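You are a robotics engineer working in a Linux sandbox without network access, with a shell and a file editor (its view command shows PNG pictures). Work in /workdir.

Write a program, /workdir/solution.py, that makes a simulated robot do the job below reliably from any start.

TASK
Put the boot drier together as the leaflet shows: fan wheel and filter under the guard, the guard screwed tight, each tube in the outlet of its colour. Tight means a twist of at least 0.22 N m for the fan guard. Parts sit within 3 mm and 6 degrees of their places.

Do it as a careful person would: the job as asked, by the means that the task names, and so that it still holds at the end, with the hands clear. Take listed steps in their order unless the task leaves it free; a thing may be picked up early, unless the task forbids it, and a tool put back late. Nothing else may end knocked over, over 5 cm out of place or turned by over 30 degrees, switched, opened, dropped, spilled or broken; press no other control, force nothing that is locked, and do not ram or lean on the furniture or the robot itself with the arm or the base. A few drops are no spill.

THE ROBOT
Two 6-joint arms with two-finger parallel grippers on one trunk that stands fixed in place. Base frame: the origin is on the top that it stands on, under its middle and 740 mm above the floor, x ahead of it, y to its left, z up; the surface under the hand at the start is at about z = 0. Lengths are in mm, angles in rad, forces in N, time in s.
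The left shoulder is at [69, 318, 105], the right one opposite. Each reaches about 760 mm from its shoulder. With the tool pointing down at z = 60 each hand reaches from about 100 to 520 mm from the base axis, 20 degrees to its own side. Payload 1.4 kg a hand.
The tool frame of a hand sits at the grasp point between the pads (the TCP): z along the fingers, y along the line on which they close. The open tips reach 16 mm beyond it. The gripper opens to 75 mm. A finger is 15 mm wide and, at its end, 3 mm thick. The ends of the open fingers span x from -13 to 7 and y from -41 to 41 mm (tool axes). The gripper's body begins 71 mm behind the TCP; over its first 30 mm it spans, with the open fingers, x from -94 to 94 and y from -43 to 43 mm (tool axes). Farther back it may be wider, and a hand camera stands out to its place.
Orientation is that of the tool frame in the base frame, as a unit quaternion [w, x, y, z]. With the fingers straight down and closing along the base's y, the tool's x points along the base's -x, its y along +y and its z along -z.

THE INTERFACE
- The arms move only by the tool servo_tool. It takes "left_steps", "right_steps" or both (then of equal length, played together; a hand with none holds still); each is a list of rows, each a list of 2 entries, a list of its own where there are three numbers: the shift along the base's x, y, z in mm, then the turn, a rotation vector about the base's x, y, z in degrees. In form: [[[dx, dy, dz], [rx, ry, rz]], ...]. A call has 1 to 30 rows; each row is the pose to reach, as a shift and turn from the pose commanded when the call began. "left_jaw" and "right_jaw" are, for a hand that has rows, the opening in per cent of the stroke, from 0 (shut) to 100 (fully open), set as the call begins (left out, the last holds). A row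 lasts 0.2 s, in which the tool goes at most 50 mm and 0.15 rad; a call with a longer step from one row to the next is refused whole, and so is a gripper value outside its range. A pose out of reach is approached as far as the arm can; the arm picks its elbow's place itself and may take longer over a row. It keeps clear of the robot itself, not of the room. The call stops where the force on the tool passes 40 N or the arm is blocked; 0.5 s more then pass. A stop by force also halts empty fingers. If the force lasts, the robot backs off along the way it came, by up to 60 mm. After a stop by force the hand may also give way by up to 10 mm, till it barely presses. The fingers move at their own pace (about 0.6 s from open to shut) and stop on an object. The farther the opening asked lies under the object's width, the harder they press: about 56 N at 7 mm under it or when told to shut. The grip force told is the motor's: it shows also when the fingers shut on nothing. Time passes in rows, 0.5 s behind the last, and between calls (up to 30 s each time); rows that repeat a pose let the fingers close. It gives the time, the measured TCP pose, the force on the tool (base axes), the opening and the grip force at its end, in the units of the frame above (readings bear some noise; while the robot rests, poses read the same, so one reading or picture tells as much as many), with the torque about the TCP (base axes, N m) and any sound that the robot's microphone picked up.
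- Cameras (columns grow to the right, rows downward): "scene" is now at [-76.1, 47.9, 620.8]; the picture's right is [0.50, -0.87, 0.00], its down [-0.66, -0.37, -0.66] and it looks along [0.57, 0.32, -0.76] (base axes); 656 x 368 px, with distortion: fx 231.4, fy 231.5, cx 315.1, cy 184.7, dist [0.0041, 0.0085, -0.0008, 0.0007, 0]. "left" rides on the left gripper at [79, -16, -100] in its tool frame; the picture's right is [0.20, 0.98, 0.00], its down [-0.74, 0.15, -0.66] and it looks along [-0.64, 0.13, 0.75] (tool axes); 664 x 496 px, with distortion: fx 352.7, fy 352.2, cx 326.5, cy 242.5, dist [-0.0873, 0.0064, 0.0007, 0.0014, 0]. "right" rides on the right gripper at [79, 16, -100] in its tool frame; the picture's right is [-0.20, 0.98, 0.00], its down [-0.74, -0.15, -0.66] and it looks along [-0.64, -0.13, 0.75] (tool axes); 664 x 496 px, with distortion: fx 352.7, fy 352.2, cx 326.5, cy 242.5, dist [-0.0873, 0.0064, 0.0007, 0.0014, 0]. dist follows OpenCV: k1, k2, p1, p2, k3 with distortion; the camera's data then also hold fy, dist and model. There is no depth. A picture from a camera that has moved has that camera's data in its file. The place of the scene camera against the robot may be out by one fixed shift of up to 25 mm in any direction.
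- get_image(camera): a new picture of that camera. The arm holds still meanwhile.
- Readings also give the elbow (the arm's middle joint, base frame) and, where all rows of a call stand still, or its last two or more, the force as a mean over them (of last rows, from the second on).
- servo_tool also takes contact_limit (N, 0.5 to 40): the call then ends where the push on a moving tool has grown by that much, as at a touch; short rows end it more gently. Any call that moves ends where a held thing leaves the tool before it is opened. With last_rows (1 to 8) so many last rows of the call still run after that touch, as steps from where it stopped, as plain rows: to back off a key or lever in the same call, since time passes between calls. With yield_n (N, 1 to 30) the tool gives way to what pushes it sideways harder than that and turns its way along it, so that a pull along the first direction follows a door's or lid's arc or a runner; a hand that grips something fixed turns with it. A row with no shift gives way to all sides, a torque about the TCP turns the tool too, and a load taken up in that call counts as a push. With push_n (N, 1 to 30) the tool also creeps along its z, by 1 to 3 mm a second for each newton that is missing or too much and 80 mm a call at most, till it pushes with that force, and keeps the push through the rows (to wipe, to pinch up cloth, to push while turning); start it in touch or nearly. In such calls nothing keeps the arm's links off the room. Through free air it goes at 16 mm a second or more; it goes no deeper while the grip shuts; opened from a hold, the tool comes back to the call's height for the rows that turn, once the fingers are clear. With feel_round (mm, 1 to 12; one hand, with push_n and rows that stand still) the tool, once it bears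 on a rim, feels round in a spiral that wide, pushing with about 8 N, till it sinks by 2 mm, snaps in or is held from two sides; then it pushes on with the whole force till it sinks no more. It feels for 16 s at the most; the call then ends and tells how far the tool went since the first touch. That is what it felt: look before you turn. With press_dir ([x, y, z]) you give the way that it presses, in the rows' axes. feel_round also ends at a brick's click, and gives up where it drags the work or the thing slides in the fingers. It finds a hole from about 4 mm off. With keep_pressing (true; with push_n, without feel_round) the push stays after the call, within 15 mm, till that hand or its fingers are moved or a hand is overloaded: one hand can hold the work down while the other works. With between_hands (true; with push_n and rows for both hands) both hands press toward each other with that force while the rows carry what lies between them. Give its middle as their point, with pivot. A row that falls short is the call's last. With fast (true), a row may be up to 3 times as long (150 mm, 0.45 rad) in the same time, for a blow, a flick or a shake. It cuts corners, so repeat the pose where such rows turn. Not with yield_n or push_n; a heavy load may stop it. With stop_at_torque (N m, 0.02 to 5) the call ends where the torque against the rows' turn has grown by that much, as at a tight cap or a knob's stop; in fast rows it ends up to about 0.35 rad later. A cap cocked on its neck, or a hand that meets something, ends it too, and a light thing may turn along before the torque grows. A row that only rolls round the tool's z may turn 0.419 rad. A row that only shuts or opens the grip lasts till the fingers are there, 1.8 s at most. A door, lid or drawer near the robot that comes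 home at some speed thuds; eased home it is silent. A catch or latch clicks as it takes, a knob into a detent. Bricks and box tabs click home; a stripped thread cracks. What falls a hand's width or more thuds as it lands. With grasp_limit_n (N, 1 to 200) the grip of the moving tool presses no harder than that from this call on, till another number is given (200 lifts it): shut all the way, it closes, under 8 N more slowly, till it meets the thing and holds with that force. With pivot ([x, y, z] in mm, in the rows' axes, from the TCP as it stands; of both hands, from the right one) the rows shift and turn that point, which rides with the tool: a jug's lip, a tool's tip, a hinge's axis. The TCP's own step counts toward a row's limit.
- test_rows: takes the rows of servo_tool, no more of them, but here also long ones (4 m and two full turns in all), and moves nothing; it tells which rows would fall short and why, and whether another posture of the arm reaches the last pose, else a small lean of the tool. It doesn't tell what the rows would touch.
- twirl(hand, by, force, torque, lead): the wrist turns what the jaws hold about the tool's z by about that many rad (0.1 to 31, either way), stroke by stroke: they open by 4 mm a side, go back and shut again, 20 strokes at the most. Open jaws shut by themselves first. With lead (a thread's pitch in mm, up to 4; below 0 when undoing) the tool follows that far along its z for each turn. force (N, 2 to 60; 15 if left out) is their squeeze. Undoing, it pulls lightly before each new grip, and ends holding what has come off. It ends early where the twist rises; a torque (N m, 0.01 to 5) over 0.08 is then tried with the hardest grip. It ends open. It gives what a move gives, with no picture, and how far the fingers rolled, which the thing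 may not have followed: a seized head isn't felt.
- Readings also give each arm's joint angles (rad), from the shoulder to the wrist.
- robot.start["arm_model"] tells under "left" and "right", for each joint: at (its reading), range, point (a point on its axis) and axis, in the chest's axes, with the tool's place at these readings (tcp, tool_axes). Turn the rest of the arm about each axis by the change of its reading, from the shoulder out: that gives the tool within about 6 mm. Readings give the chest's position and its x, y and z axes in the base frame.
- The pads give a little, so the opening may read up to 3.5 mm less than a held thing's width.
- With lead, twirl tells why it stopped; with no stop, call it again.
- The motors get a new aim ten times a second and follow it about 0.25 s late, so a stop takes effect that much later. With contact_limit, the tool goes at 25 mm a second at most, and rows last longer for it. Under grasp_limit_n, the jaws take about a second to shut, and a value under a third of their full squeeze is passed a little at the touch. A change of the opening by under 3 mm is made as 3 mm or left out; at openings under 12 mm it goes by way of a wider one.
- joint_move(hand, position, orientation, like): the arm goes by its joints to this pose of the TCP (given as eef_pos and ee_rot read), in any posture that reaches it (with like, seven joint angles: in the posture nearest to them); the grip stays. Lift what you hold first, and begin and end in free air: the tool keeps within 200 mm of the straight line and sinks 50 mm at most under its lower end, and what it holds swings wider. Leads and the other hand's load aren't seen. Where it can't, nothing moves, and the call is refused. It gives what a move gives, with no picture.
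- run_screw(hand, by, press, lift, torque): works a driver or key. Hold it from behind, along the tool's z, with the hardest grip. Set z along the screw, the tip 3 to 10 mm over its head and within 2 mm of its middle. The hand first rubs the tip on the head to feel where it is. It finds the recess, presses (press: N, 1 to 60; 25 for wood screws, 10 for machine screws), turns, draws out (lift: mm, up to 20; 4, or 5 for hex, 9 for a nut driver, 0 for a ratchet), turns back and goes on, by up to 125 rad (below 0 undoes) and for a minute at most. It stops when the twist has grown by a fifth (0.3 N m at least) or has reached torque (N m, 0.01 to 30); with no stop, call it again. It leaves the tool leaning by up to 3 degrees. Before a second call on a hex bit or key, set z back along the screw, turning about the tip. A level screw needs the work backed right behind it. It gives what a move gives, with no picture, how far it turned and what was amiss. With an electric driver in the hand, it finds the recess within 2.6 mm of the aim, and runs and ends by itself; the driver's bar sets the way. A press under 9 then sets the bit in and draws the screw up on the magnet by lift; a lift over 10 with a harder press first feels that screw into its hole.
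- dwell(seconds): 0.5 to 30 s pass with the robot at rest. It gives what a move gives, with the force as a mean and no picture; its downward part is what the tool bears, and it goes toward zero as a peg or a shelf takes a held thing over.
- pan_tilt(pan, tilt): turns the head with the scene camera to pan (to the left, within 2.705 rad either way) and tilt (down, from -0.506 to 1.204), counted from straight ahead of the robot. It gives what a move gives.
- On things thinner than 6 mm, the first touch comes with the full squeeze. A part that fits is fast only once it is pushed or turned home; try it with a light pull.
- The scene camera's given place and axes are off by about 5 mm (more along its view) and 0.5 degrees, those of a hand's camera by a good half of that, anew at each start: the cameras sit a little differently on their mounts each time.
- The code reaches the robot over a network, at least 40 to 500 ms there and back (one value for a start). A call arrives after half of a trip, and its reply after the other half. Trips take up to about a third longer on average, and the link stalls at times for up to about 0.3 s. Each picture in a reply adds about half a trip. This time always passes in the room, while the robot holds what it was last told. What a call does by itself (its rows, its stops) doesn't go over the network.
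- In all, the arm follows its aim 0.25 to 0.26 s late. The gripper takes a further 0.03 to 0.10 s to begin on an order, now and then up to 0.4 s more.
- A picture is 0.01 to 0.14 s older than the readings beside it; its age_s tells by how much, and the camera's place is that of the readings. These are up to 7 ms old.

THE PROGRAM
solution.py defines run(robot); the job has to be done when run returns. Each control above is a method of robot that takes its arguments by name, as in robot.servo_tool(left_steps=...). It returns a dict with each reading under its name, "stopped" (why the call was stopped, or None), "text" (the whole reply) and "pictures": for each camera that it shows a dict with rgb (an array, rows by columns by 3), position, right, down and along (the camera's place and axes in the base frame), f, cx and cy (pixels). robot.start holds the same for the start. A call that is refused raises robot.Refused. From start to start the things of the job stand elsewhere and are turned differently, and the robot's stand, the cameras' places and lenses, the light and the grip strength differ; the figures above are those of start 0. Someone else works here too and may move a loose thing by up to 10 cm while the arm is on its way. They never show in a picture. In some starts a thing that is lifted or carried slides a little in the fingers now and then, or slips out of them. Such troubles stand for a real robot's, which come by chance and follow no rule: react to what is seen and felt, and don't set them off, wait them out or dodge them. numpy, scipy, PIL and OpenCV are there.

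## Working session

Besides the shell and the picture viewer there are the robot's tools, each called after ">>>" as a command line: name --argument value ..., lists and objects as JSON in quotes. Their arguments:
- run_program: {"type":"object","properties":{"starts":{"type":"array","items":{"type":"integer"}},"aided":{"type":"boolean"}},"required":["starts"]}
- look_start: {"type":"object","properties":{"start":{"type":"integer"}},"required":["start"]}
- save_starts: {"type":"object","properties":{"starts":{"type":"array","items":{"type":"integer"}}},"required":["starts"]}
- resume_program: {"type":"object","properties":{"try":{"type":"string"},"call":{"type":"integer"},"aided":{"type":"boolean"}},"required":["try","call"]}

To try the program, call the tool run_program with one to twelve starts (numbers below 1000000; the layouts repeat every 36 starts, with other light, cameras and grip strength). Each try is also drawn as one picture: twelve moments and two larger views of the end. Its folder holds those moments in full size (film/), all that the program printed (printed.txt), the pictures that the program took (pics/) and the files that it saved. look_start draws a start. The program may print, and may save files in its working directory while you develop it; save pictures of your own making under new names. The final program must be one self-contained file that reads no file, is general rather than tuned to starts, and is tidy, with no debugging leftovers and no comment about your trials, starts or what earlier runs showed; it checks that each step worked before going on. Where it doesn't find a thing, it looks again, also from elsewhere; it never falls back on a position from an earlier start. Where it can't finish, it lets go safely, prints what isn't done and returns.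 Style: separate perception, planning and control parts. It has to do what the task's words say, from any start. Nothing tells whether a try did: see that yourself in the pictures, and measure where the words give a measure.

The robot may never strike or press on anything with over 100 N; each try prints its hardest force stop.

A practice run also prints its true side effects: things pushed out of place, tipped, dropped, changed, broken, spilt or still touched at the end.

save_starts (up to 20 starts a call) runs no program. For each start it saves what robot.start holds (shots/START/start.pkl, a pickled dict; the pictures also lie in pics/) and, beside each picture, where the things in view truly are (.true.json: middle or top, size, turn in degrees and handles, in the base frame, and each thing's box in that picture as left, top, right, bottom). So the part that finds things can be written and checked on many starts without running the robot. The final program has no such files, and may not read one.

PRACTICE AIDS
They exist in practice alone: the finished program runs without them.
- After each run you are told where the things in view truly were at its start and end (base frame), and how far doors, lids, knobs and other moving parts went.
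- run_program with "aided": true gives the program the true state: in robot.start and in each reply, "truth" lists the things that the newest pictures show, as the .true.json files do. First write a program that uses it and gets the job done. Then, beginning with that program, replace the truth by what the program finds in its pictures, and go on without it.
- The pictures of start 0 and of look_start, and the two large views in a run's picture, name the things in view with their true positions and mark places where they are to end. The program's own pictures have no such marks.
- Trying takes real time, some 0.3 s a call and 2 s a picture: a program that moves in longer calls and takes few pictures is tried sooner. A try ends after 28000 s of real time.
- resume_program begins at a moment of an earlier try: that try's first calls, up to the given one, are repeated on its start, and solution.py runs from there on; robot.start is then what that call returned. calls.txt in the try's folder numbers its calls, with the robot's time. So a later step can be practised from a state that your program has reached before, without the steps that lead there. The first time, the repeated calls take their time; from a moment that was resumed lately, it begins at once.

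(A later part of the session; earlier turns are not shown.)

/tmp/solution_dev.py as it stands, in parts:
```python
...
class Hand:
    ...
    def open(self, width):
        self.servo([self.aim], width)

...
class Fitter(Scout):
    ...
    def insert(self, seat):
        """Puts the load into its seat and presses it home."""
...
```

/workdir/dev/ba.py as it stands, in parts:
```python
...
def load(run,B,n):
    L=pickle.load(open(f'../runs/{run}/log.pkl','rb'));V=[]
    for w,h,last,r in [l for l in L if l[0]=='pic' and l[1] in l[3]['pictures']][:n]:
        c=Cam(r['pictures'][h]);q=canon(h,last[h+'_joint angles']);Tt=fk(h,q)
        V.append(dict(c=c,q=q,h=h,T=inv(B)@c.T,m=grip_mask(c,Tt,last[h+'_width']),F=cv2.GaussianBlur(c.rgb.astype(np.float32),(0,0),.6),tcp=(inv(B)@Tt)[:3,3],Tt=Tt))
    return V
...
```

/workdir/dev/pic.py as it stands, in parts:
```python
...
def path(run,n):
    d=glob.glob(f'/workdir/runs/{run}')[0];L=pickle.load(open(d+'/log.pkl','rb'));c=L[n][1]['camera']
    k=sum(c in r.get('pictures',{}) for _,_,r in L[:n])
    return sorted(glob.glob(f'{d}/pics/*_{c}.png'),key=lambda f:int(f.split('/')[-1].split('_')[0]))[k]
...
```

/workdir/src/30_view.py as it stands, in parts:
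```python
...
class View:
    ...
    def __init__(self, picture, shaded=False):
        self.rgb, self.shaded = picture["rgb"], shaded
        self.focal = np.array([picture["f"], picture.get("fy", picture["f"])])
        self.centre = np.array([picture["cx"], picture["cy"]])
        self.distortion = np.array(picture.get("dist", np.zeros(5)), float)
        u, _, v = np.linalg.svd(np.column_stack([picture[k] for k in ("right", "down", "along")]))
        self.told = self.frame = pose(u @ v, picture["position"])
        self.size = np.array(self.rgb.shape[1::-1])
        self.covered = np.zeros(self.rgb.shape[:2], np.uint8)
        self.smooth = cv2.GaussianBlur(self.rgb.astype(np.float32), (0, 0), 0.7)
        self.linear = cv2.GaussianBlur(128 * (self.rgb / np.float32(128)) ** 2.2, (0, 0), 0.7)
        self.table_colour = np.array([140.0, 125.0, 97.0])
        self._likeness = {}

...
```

View /workdir/runs/030_start1021/film.png

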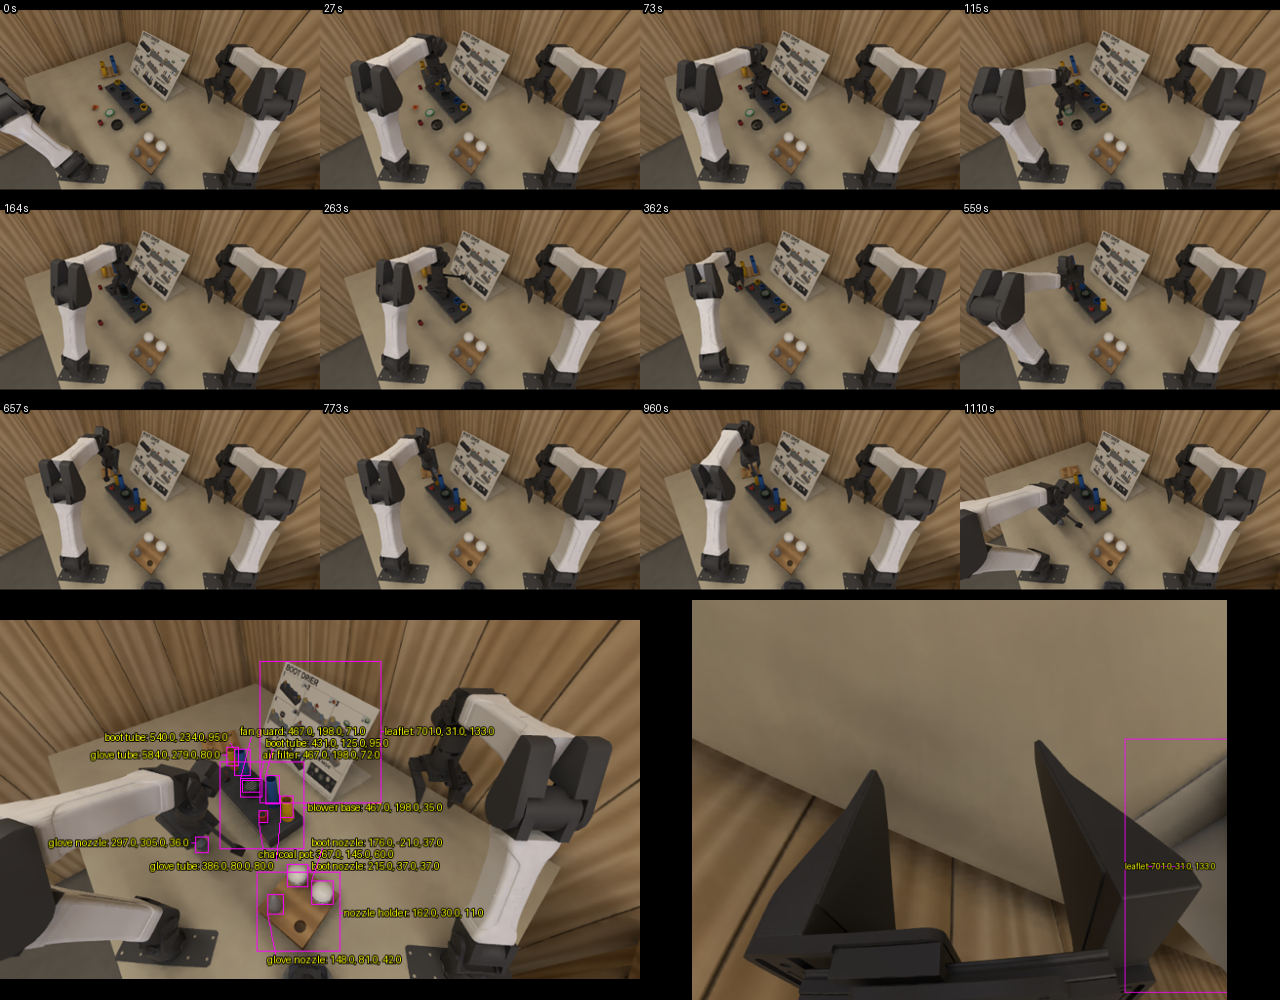

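```bash
cd /workdir && ls runs/030_start1021 && ls dev && cat dev/hook.py && cat build.py && cat dev/show.py && cut -c1-220 runs/030_start1021/calls.txt | sed -n '300,400p'
```

```text
calls.txt
film
film.png
pics
printed.txt
solution.py
b0.py
ba.py
cal.py
cal2.py
cal3.py
cal_019_start0.pkl
cal_019_start27.pkl
cal_020_start13.pkl
cal_020_start21.pkl
cal_020_start25.pkl
cal_020_start4.pkl
cal_020_start8.pkl
cam.py
col.py
col2.py
cov.py
crop.py
dbg.py
drop.py
e.py
e2.py
e3.py
e4.py
e5.py
ed.py
elb.py
em.py
far.py
fing.py
g.py
gam.py
hook.py
jq.py
kfit.py
kin.py
lib.py
loc4.pkl
mot.py
moved.py
mv.py
n.sh
obs.pkl
ov.py
own.py
pic.py
plan_t.py
prof.py
reach.py
replay.py
self.py
shift.py
short.py
show.py
shp.py
sight.py
slip.py
sum.sh
sv.py
t.py
tw.py
x1.py
x1a.py
x2.py
y34.py


# ---------------------------------------------------------------- development hook
import pickle as _pickle, traceback as _tb, time as _time
np.set_printoptions(suppress=True, linewidth=200, precision=1)
_NOTES = []
def note(*a):
    _NOTES.append(" ".join(f"{x:.2f}" if isinstance(x, float) else str(x) for x in a))
def _short(t): return "".join(w[:2] for w in t.kind.name.split())
class _Rec:
    def __init__(s, robot): s._r = robot; s.start = robot.start; s.Refused = robot.Refused; s.log = [("start", {}, s._strip(robot.start))]
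    def _strip(s, r):
        r = dict(r); r["pictures"] = {c: {k: v for k, v in p.items() if k != "rgb"} for c, p in (r.get("pictures") or {}).items()}; return r
    def __getattr__(s, name):
        def call(**kw):
            try: r = getattr(s._r, name)(**kw)
            except s.Refused as e:
                s.log.append((name, kw, {"refused": str(e)})); note(len(s.log) - 1, name, "REFUSED", e); raise
            s.log.append((name, kw, s._strip(r))); n = len(s.log) - 1
            if name == "get_image": note(n, "pic", kw["camera"]); return r
            if name in ("test_rows", "dwell"): return r
            h = kw.get("hand") or ("left" if "left_steps" in kw else "right")
            rows = kw.get(h + "_steps")
            known = ("t:", "stops so far", "chest", "head pan", "left joints allow", "right joints allow") + tuple(a + b for a in ("left_", "right_") for b in ("eef", "ee_", "contact", "mean f", "torque", "width", "grip_f", "joint", "elbow"))
            extra = " / ".join(l for l in r["text"].split("\n") if l.strip() and not l.startswith(known))
            note(n, name[:5], f"{len(rows)}r {np.array(rows[-1][0])}" if rows else "", {k: (round(v, 2) if isinstance(v, float) else v) for k, v in kw.items() if k not in (h + "_steps", "hand", "press_dir")} or "",
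                 "t", r.get("t"), "p", r.get(h + "_eef_pos"), "F", r.get(h + "_contact_force"), "Tz", (r.get(h + "_torque") or [0, 0, 0])[2], "w", r.get(h + "_width"), "g", r.get(h + "_grip_force"), extra[:400])
            return r
        return call
_observe, _measure, _survey = World.observe, World.measure_load, World.survey
_SHOTS = []
def _o(s, view, hand, *a, **k):
    seen = _observe(s, view, hand, *a, **k)
    if seen is None: return None
    f = view.fit
    note("    cam", f.steps[0, :3], f.steps[0, 3:] / DEG, " ".join(f"{_short(t)}:{f.certainty(t):.1f}" + (f"{f.steps[1 + i, :3]}" if length(f.steps[1 + i, :3]) > 1.5 else "") for i, t in enumerate(f.things)))
    if _KEEP:
        held = s.load.thing.pieces(s.arms[hand].tool(s.postures[hand]) @ s.load.in_tool) if s.load else []
        _SHOTS.append((len(_REC.log) - 1, view, [p for t in s.things for p in t.pieces()] + held))
    return seen
def _m(s, view, hand, *a, **k):
    before = s.load.in_tool; ok = _measure(s, view, hand, *a, **k); d = difference(s.load.in_tool, before)
    note("    held", ok, d[:3], d[3:] / DEG); return ok
def _s(s, view):
    _survey(s, view); note("    unfound", [k.name for k in s.unfound()])
World.observe, World.measure_load, World.survey = _o, _m, _s
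def _true(job, seat):
    T = [t for t in _REC.log[-1][2].get("truth", []) if t["name"] == seat.kind.name]
    if not T: return ""
    want = apply(seat.frame(seat.home), UP * seat.kind.height / 2)
    t = min(T, key=lambda t: length(t["centre"] - want))
    return f"T{np.array(t['centre'] - want)} {t['tilt']}"
def _errors(job):
    T = {(t["name"], tuple(t["centre"])): t for _, _, r in _REC.log for t in r.get("truth", [])}.values()
    out, shift = [], None
    for th in job.world.things:
        c = [t for t in T if t["name"] == th.kind.name]
        if c and not th.carrier:
            t = min(c, key=lambda t: length(t["centre"][:2] - th.foot[:2])); e = th.foot[:2] - t["centre"][:2]
            if shift is None: shift = e; out.append(f"shift{e}")
            a = (np.arctan2(th.frame[1, 0], th.frame[0, 0]) / DEG - t["yaw"] + 180) % 360 - 180
            if length(e - shift) > 5 or th.kind.radius > 50: out.append(f"{_short(th)}{(e - shift).round()}" + (f"{a:.0f}" if th.kind.radius > 50 else ""))
    return " ".join(out)
_init = Mishap.__init__
def _mi(s, *a): _init(s, *a); note("!! MISHAP", *a)
Mishap.__init__ = _mi
_ainit = Assembly.__init__
def _asi(s, r):
    global _JOB
    _JOB = s; _ainit(s, r)
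Assembly.__init__ = _asi
_run, _KEEP, _REC = run, False, None
def run(robot):
    global _REC
    _REC = _Rec(robot); t0 = _time.process_time()
    try: _run(_REC)
    except Exception: note(_tb.format_exc()); print(_tb.format_exc().splitlines()[-1][-100:])
    finally:
        note("cpu", _time.process_time() - t0)
        print("calls", len(_REC.log), "mishaps", dict(__import__("collections").Counter(n[14:60] for n in _NOTES if n.startswith("!!"))))
        if not _KEEP:
            _pickle.dump((_JOB.fitter.hand.name, _JOB.fitter.hand.arm.errors), open("errors.pkl", "wb"))
            _pickle.dump(_REC.log, open("log.pkl", "wb")); open("notes.txt", "w").write("\n".join(_NOTES) + "\n")
import glob,sys
src=''.join(open(f).read() for f in sorted(glob.glob('/workdir/src/[1-8]*.py')))
if 'final' in sys.argv: src=''.join(l for l in src.splitlines(True) if '# DEV' not in l)
else:
    for f in sys.argv[1:]: src+='\n'+open(f).read()
    src+=open('/workdir/dev/hook.py').read()
import re;src=re.sub(r'\n{4,}','\n\n\n',src)
compile(src,'solution.py','exec');open('/workdir/solution.py','w').write(src);print(len(src.splitlines()),'lines')
import pickle,glob,cv2,numpy as np,sys
d=glob.glob('/workdir/runs/'+sys.argv[1])[0]
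L=pickle.load(open(d+'/log.pkl','rb'));ims=[]
for n in map(int,sys.argv[2:]):
    c=L[n][1]['camera']
    P=sorted(glob.glob(d+f'/pics/*_{c}.png'),key=lambda f:int(f.split('/')[-1].split('_')[0]))
    idx=[k for k,(_,kw,r) in enumerate(L) if c in r.get('pictures',{})]
    im=cv2.imread(P[idx.index(n)]);im=(255*(im/255.)**.7).astype(np.uint8)
    im=cv2.resize(im[::-1,::-1] if c!='scene' else im,(532,398));cv2.putText(im,str(n),(5,25),0,.8,(0,255,0),2);ims.append(im)
while len(ims)%3: ims.append(ims[0]*0)
cv2.imwrite('/workdir/pics/a.png',np.vstack([np.hstack(ims[i:i+3]) for i in range(0,len(ims),3)]))
300 551.4 s servo_tool
301 556.6 s servo_tool
302 559.3 s servo_tool
303 560.5 s servo_tool
304 562.4 s servo_tool
305 565.7 s servo_tool
306 567.3 s dwell
307 567.6 s get_image
308 574.5 s servo_tool
309 576.0 s dwell
310 576.4 s get_image
311 577.9 s servo_tool
312 579.9 s servo_tool
313 581.4 s dwell
314 581.8 s get_image
315 583.5 s servo_tool
316 585.8 s servo_tool
317 587.9 s servo_tool
318 589.4 s dwell
319 589.7 s get_image
320 596.3 s servo_tool
321 597.9 s dwell
322 598.2 s get_image
323 600.0 s servo_tool
324 601.4 s servo_tool
325 606.7 s servo_tool
326 609.4 s servo_tool
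327 610.6 s servo_tool
328 612.3 s servo_tool
329 615.6 s servo_tool
330 617.1 s dwell
331 617.5 s get_image
332 623.6 s servo_tool
333 625.1 s dwell
334 625.5 s get_image
335 632.9 s servo_tool
336 634.4 s dwell
337 634.7 s get_image
338 636.1 s servo_tool
339 638.1 s servo_tool
340 639.6 s dwell
341 640.0 s get_image
342 642.0 s servo_tool
343 643.6 s servo_tool
344 645.1 s dwell
345 645.5 s get_image
346 651.0 s servo_tool
347 655.2 s servo_tool
348 656.8 s dwell
349 657.1 s get_image
350 659.1 s dwell
351 659.4 s get_image
352 660.9 s servo_tool
353 662.5 s servo_tool
354 664.2 s servo_tool
355 665.8 s servo_tool
356 667.6 s servo_tool
357 669.2 s servo_tool
358 674.5 s servo_tool
359 681.3 s servo_tool
360 683.4 s servo_tool
361 685.3 s servo_tool
362 686.8 s dwell
363 687.1 s get_image
364 688.6 s servo_tool
365 690.2 s servo_tool
366 691.9 s servo_tool
367 693.3 s servo_tool
368 698.6 s servo_tool
369 702.1 s servo_tool
370 708.9 s servo_tool
371 712.2 s servo_tool
372 719.0 s servo_tool
373 720.3 s servo_tool
374 722.4 s servo_tool
375 725.9 s servo_tool
376 727.4 s dwell
377 727.8 s get_image
378 732.8 s servo_tool
379 734.3 s dwell
380 734.6 s get_image
381 740.6 s servo_tool
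382 742.1 s dwell
383 742.5 s get_image
384 744.4 s servo_tool
385 745.5 s servo_tool
386 750.9 s servo_tool
387 752.5 s dwell
388 752.8 s get_image
389 754.9 s dwell
390 755.2 s get_image
391 757.2 s servo_tool
392 759.2 s servo_tool
393 760.8 s dwell
394 761.1 s get_image
395 762.8 s servo_tool
396 764.8 s servo_tool
397 766.6 s servo_tool
398 768.2 s dwell
399 768.5 s get_image
400 770.5 s dwell
```

```bash
cd /workdir && cp -r src src_030 && python build.py && ls runs/030_start1021/pics | grep png | tail -70 | tr '\n' ' '; cat dev/replay.py; cat dev/n.sh dev/sum.sh
```

```text
2555 lines
247_left.png 250_left.png 259_left.png 262_left.png 267_left.png 273_left.png 276_left.png 289_left.png 291_left.png 294_left.png 298_left.png 307_left.png 310_left.png 321_left.png 324_left.png 328_left.png 336_left.png 339_left.png 353_left.png 356_left.png 360_left.png 366_left.png 369_left.png 378_left.png 382_left.png 385_left.png 389_left.png 393_left.png 398_left.png 400_left.png 412_left.png 427_left.png 431_left.png 434_left.png 439_left.png 441_left.png 445_left.png 450_left.png 452_left.png 456_left.png 458_left.png 474_left.png 477_left.png 480_left.png 485_left.png 491_left.png 494_left.png 496_left.png 501_left.png 506_left.png 509_left.png 517_left.png 519_left.png 536_left.png 538_left.png 541_left.png 544_left.png 550_left.png 552_left.png 556_left.png 562_left.png 565_left.png 578_left.png 581_left.png 584_left.png 589_left.png 591_left.png 595_left.png 606_left.png 609_left.png """replay.py RUN [calls to draw...]: re-runs a try's program (or, with 'new', the current one) on its recorded replies."""
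import sys,glob,pickle,cv2,numpy as np
d=glob.glob(f'/workdir/runs/{sys.argv[1]}*')[0];args=sys.argv[2:]
src=open('/workdir/solution.py' if 'new' in args else d+'/solution.py').read()
want=[int(a) for a in args if a.isdigit()]
exec(compile(src,'solution.py','exec'));_KEEP=True
LOG=pickle.load(open(d+'/log.pkl','rb'))
PICS={c:sorted(glob.glob(f'{d}/pics/*_{c}.png'),key=lambda f:int(f.split('/')[-1].split('_')[0])) for c in('left','right','scene')}
class Over(BaseException): pass
class Fake:
    class Refused(Exception): pass
    def __init__(s): s.n=0;s.start=s.fill(0)
    def fill(s,n):
        r=dict(LOG[n][2])
        if 'refused' in r: raise s.Refused(r['refused'])
        r['pictures']={c:dict(p,rgb=cv2.imread(PICS[c].pop(0))[...,::-1].copy()) for c,p in r['pictures'].items()};return r
    def __getattr__(s,name):
        def call(**kw):
            s.n+=1
            _SHOTS[:]=[x for x in _SHOTS if x[0] in want]
            if s.n>=len(LOG) or (want and s.n>max(want)): raise Over
            if LOG[s.n][0]!=name: print('diverged at',s.n,name,LOG[s.n][0]);raise Over
            return s.fill(s.n)
        return call
_ai=Assembly.__init__
def _a(s,r):
    global A;A=s;_ai(s,r)
Assembly.__init__=_a
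try: run(Fake())
except Over: pass
if 'notes' in args: print('\n'.join(n[:250] for n in _NOTES[-14:]))
ims=[]
for n,v,pcs in _SHOTS:
    if n in want:
        k=1.25;im=cv2.resize((255*(v.rgb/255.)**.65).astype(np.uint8),None,fx=k,fy=k,interpolation=cv2.INTER_CUBIC)
        for u in (Outline(v,v.frame,pcs,pcs).pixels+.5)*k-.5: cv2.circle(im,tuple(np.round(u*8).astype(int).tolist()),5,(255,0,255),-1,cv2.LINE_AA,3)
        im=im[::-1,::-1][100:,60:-60].copy();cv2.putText(im,str(n),(5,25),0,.8,(0,255,0),2);ims.append(im)
if ims:
    c=min(len(ims),2 if len(ims)<5 else 3)
    while len(ims)%c: ims.append(ims[0]*0)
    cv2.imwrite('/workdir/pics/a.png',np.vstack([np.hstack(ims[i:i+c]) for i in range(0,len(ims),c)])[...,::-1])
if 'zoom' in args:
    ims=[]
    for n,v,pcs in _SHOTS:
        if n in want:
            c=v.project(apply(v.frame@inverse(A.fitter.hand.arm.mount),(0,0,20)));S=640;k=S/190;M=np.array([[k,0,S/2-k*c[0]],[0,k,S/2-k*c[1]]])
            im=cv2.warpAffine((255*(v.rgb/255.)**.65).astype(np.uint8),M,(S,S),flags=cv2.INTER_CUBIC)
            for u in Outline(v,v.frame,pcs,pcs).pixels@M[:,:2].T+M[:,2]: cv2.circle(im,tuple(np.round(u*8).astype(int).tolist()),9,(0,255,255),-1,cv2.LINE_AA,3)
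            im=im[::-1,::-1].copy();cv2.putText(im,str(n),(5,25),0,.8,(0,255,0),2);ims.append(im)
    c=min(3,len(ims))
    while len(ims)%c: ims.append(ims[0]*0)
    cv2.imwrite('/workdir/pics/a.png',np.vstack([np.hstack(ims[i:i+c]) for i in range(0,len(ims),c)])[...,::-1])
if 'cams' in args:
    for n,v,pcs in _SHOTS:
        if n in want:
            d=difference(v.frame,v.told);h=A.fitter.hand.name;q=np.delete(LOG[n-1][2][h+'_joint angles'],2)
            print(n,v.told[:3,3],d[:3],d[3:]/DEG,np.array2string(q,precision=2),np.array2string(solve_joints(h,v.told@inverse(A.fitter.hand.arm.told_mount)),precision=2))
    print(np.array2string(A.fitter.hand.arm.errors.reshape(5,6),precision=3))
#!/bin/bash
# n.sh RUN from to
awk -v a=$2 -v b=$3 '/^[0-9]+ /{n=$1} n>=a&&n<=b' /workdir/runs/$1/notes.txt | sed "s/grasp_limit_n/gl/;s/left_//;s/right_//" | cut -c1-${W:-200}
#!/bin/bash
# sum.sh RUN starts... : one line per part that had anything odd (ALL=1: all)
r=$1;shift
for s in "$@"; do echo "#### $s"; grep -E "^(==|  [a-zA-Z]|!!|cpu|    unfound \['|    freer|    held False|[A-Za-z]*Error|[0-9]+ pic)" /workdir/runs/${r}_start$s/notes.txt | grep -v "entry\|range" | cut -c1-170 | tr -s ' ' | sed 's/\[ /[/g;s/ T\[[^ ]* [^ ]* \([^]]*\)\]/ T\1/' | awk '/^[0-9]+ pic/{n=$1;next} /^==/{printf "\n@%s",n} /^!!|freer|held F/{printf "@%s",n} {printf "%s;",$0}' | if [ -z "$ALL" ]; then grep -E "bearings|!!|STIR|freer|held F|wound|Error|recheck|UNCH"; else cat; fi; done
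```

>>> run_program --starts '[1021]' --aided true

```text
start 1021: the program ran to its end; ended at 876 s after 450 calls; force stops 0; side effects: none; picture: runs/031_start1021/film.png
truly, at the start (base frame, mm): fan wheel middle [402.0, 382.0, 10.0], turned -159.0 degrees; air filter middle [370.0, 280.0, 6.0], turned -131.0 degrees; charcoal pot middle [567.0, 403.0, 15.0], turned -146.0 degrees; charcoal pot middle [296.0, 307.0, 15.0], turned -163.0 degrees; glove tube middle [774.0, 444.0, 45.0], turned -155.0 degrees; glove nozzle middle [148.0, 81.0, 42.0], turned -123.0 degrees; boot tube middle [808.0, 371.0, 60.0], turned -155.0 degrees; boot nozzle middle [215.0, 37.0, 37.0], turned -123.0 degrees; boot tube middle [744.0, 342.0, 60.0], turned -155.0 degrees; boot nozzle middle [176.0, -21.0, 37.0], turned -123.0 degrees; glove tube middle [710.0, 414.0, 45.0], turned -155.0 degrees; glove nozzle middle [109.0, 23.0, 42.0], turned -123.0 degrees; fan guard middle [293.0, 217.0, 10.0], turned -128.0 degrees; nozzle holder middle [162.0, 30.0, 11.0], turned -123.0 degrees; leaflet middle [701.0, 31.0, 133.0], turned -137.0 degrees
truly, at the end (base frame, mm): air filter middle [467.0, 198.0, 72.0], turned -145.0 degrees; charcoal pot middle [366.0, 145.0, 60.0], turned 174.0 degrees; charcoal pot middle [519.0, 298.0, 60.0], turned -163.0 degrees; glove tube middle [385.0, 81.0, 80.0], turned 147.0 degrees; glove nozzle middle [385.0, 81.0, 135.0], turned -84.0 degrees; boot tube middle [430.0, 125.0, 95.0], turned 175.0 degrees; boot nozzle middle [430.0, 126.0, 160.0], turned -85.0 degrees; boot tube middle [540.0, 234.0, 95.0], turned -145.0 degrees; boot nozzle middle [540.0, 234.0, 160.0], turned -45.0 degrees; glove tube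 middle [584.0, 279.0, 80.0], turned -154.0 degrees; glove nozzle middle [584.0, 279.0, 135.0], turned -25.0 degrees; fan guard middle [467.0, 198.0, 71.0], turned -135.0 degrees; blower base middle [467.0, 198.0, 35.0], turned -135.0 degrees; nozzle holder middle [162.0, 30.0, 11.0], turned -123.0 degrees; leaflet middle [701.0, 31.0, 133.0], turned -137.0 degrees
calls 451 mishaps {}
```

```bash
cd /workdir && cat > dev/fshow.py <<'E'
"""fshow.py RUN calls... : pictures of a try without a log; no calls: list"""
import glob,cv2,numpy as np,sys,json
sys.path.insert(0,'/workdir')
d=glob.glob('/workdir/runs/'+sys.argv[1])[0]
P=sorted([f for f in glob.glob(d+'/pics/*.png')],key=lambda f:int(f.split('/')[-1].split('_')[0]))
if len(sys.argv)==2:
    for f in P:
        j=json.load(open(f[:-4]+'.json'));print(f.split('/')[-1],{k:v for k,v in j.items() if k in('t','position','along')})
    sys.exit()
ims=[]
for n in map(int,sys.argv[2:]):
    f=[f for f in P if int(f.split('/')[-1].split('_')[0])==n][0]
    im=cv2.imread(f);im=(255*(im/255.)**.7).astype(np.uint8)
    im=cv2.resize(im[::-1,::-1] if 'scene' not in f else im,(532,398));cv2.putText(im,str(n),(5,25),0,.8,(0,255,0),2);ims.append(im)
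while len(ims)%3: ims.append(ims[0]*0)
cv2.imwrite('/workdir/pics/a.png',np.vstack([np.hstack(ims[i:i+3]) for i in range(0,len(ims),3)]))
E
python dev/fshow.py 030_start1021 | tail -56; grep -c get_image runs/030_start1021/calls.txt; ls runs/030_start1021/pics/*.png | wc -l; grep get_image runs/030_start1021/calls.txt | tail -56 | awk '{printf "%s@%s ",$1,$2}'; cat runs/030_start1021/pics/609_left.json
```

```text
324_left.png {'position': [593.0, 374.5, 100.3], 'along': [0.936, -0.1263, 0.3286]}
328_left.png {'position': [617.2, 373.2, 71.2], 'along': [0.9334, -0.147, 0.3274]}
336_left.png {'position': [619.5, 370.0, 96.3], 'along': [0.9354, -0.1478, 0.3213]}
339_left.png {'position': [414.3, 232.9, 147.4], 'along': [0.9764, 0.0182, 0.2152]}
353_left.png {'position': [405.5, 229.4, 220.0], 'along': [0.9015, 0.0152, -0.4325]}
356_left.png {'position': [649.3, 347.6, 99.3], 'along': [0.8014, 0.186, 0.5684]}
360_left.png {'position': [680.6, 352.5, 71.8], 'along': [0.8059, 0.1891, 0.5611]}
366_left.png {'position': [682.4, 353.0, 95.3], 'along': [0.8069, 0.1886, 0.5598]}
369_left.png {'position': [303.4, 157.6, 149.5], 'along': [0.872, -0.2621, 0.4135]}
378_left.png {'position': [316.8, 145.7, 241.6], 'along': [0.7752, -0.24, -0.5845]}
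382_left.png {'position': [47.7, 171.5, 219.5], 'along': [0.3955, -0.6919, -0.604]}
385_left.png {'position': [49.7, 135.9, 139.5], 'along': [0.233, -0.9535, -0.1911]}
389_left.png {'position': [51.3, 121.6, 103.3], 'along': [0.2265, -0.9553, -0.1899]}
393_left.png {'position': [51.7, 121.5, 122.4], 'along': [0.2242, -0.9548, -0.195]}
398_left.png {'position': [459.7, 277.8, 194.1], 'along': [0.9977, 0.0322, -0.0593]}
400_left.png {'position': [459.6, 277.8, 194.1], 'along': [0.9977, 0.0322, -0.0596]}
412_left.png {'position': [463.2, 236.2, 196.0], 'along': [0.9284, 0.3585, -0.0984]}
427_left.png {'position': [425.9, 264.6, 233.5], 'along': [0.952, 0.0911, -0.292]}
431_left.png {'position': [473.1, 148.1, 224.0], 'along': [0.6411, 0.7359, -0.2178]}
434_left.png {'position': [450.7, 392.6, 213.1], 'along': [0.7821, -0.6088, -0.1335]}
439_left.png {'position': [451.2, 227.3, 213.2], 'along': [0.9188, 0.3628, -0.1551]}
441_left.png {'position': [451.2, 227.3, 213.3], 'along': [0.9188, 0.3628, -0.1551]}
445_left.png {'position': [458.7, 228.7, 182.5], 'along': [0.9255, 0.3714, -0.0744]}
450_left.png {'position': [460.9, 231.5, 203.2], 'along': [0.922, 0.3743, -0.0989]}
452_left.png {'position': [461.0, 231.5, 203.2], 'along': [0.922, 0.3743, -0.0988]}
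456_left.png {'position': [461.7, 239.4, 199.1], 'along': [0.93, 0.3469, -0.1218]}
458_left.png {'position': [461.7, 239.4, 199.1], 'along': [0.93, 0.347, -0.1219]}
474_left.png {'position': [426.7, 265.8, 236.0], 'along': [0.9574, 0.0782, -0.2779]}
477_left.png {'position': [473.3, 150.1, 223.3], 'along': [0.6477, 0.7318, -0.2123]}
480_left.png {'position': [451.9, 393.0, 213.3], 'along': [0.7794, -0.6127, -0.1311]}
485_left.png {'position': [438.7, 254.3, 203.8], 'along': [0.9759, 0.2086, -0.0628]}
491_left.png {'position': [399.1, 261.9, 261.0], 'along': [0.9552, 0.0924, -0.2812]}
494_left.png {'position': [454.0, 230.2, 228.3], 'along': [0.9065, 0.3638, -0.2142]}
496_left.png {'position': [454.0, 230.2, 228.3], 'along': [0.9065, 0.3637, -0.2143]}
501_left.png {'position': [466.0, 229.4, 188.4], 'along': [0.9091, 0.3718, -0.188]}
506_left.png {'position': [468.0, 232.1, 212.4], 'along': [0.908, 0.3729, -0.1913]}
509_left.png {'position': [469.3, 227.2, 200.7], 'along': [0.8957, 0.4077, -0.1777]}
517_left.png {'position': [467.4, 221.4, 190.7], 'along': [0.9, 0.4196, -0.1184]}
519_left.png {'position': [467.6, 221.3, 190.6], 'along': [0.9002, 0.4194, -0.1176]}
536_left.png {'position': [426.3, 262.8, 233.8], 'along': [0.9589, 0.0839, -0.2709]}
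538_left.png {'position': [426.3, 262.8, 233.7], 'along': [0.9589, 0.0839, -0.2709]}
541_left.png {'position': [474.1, 148.0, 225.8], 'along': [0.6448, 0.7353, -0.2088]}
544_left.png {'position': [451.2, 391.2, 219.3], 'along': [0.7795, -0.6128, -0.1302]}
550_left.png {'position': [454.8, 230.8, 230.9], 'along': [0.908, 0.3549, -0.2229]}
552_left.png {'position': [454.8, 230.8, 230.8], 'along': [0.9079, 0.3549, -0.223]}
556_left.png {'position': [467.7, 231.0, 190.2], 'along': [0.912, 0.3616, -0.1938]}
562_left.png {'position': [468.2, 234.7, 215.6], 'along': [0.9093, 0.3665, -0.1975]}
565_left.png {'position': [466.9, 245.6, 205.4], 'along': [0.9173, 0.3186, -0.2392]}
578_left.png {'position': [427.1, 265.6, 235.5], 'along': [0.9589, 0.0904, -0.269]}
581_left.png {'position': [474.8, 148.4, 224.7], 'along': [0.6413, 0.7385, -0.2082]}
584_left.png {'position': [449.7, 393.4, 215.4], 'along': [0.778, -0.6145, -0.1306]}
589_left.png {'position': [451.4, 230.1, 224.2], 'along': [0.9132, 0.3615, -0.1881]}
591_left.png {'position': [451.4, 230.1, 224.2], 'along': [0.9132, 0.3615, -0.188]}
595_left.png {'position': [461.9, 229.0, 187.5], 'along': [0.9199, 0.3706, -0.1277]}
606_left.png {'position': [462.7, 232.7, 209.7], 'along': [0.9175, 0.3666, -0.1542]}
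609_left.png {'position': [456.4, 325.8, 181.8], 'along': [0.9509, -0.3089, 0.0181]}
103
106
280@519.2 284@524.3 291@535.4 294@542.4 307@567.6 310@576.4 314@581.8 319@589.7 322@598.2 331@617.5 334@625.5 337@634.7 341@640.0 345@645.5 349@657.1 351@659.4 363@687.1 377@727.8 380@734.6 383@742.5 388@752.8 390@755.2 394@761.1 399@768.5 401@770.8 404@774.8 406@777.1 421@818.9 424@825.8 427@833.7 432@843.7 438@852.2 441@857.2 443@859.6 447@865.4 452@873.3 455@877.2 463@888.1 465@890.4 481@934.5 483@937.0 486@944.0 489@951.9 494@962.1 496@964.5 500@970.2 506@979.2 509@983.2 521@1020.4 524@1027.2 527@1035.3 532@1045.5 534@1047.8 538@1053.4 548@1068.1 551@1073.0 {"position": [456.4, 325.8, 181.8], "right": [0.309, 0.9451, -0.1067], "down": [0.0159, 0.1071, 0.9941], "along": [0.9509, -0.3089, 0.0181], "f": 352.7, "cx": 326.5, "cy": 242.5, "fy": 352.2, "dist": [-0.0873, 0.0064, 0.0007, 0.0014, 0], "model": "radial", "age_s": 0.044}
```

```bash
cd /workdir && python dev/fshow.py 030_start1021 385 389 393 398 412 427 431 434 445 456 474 509
```

```text
(no output)
```

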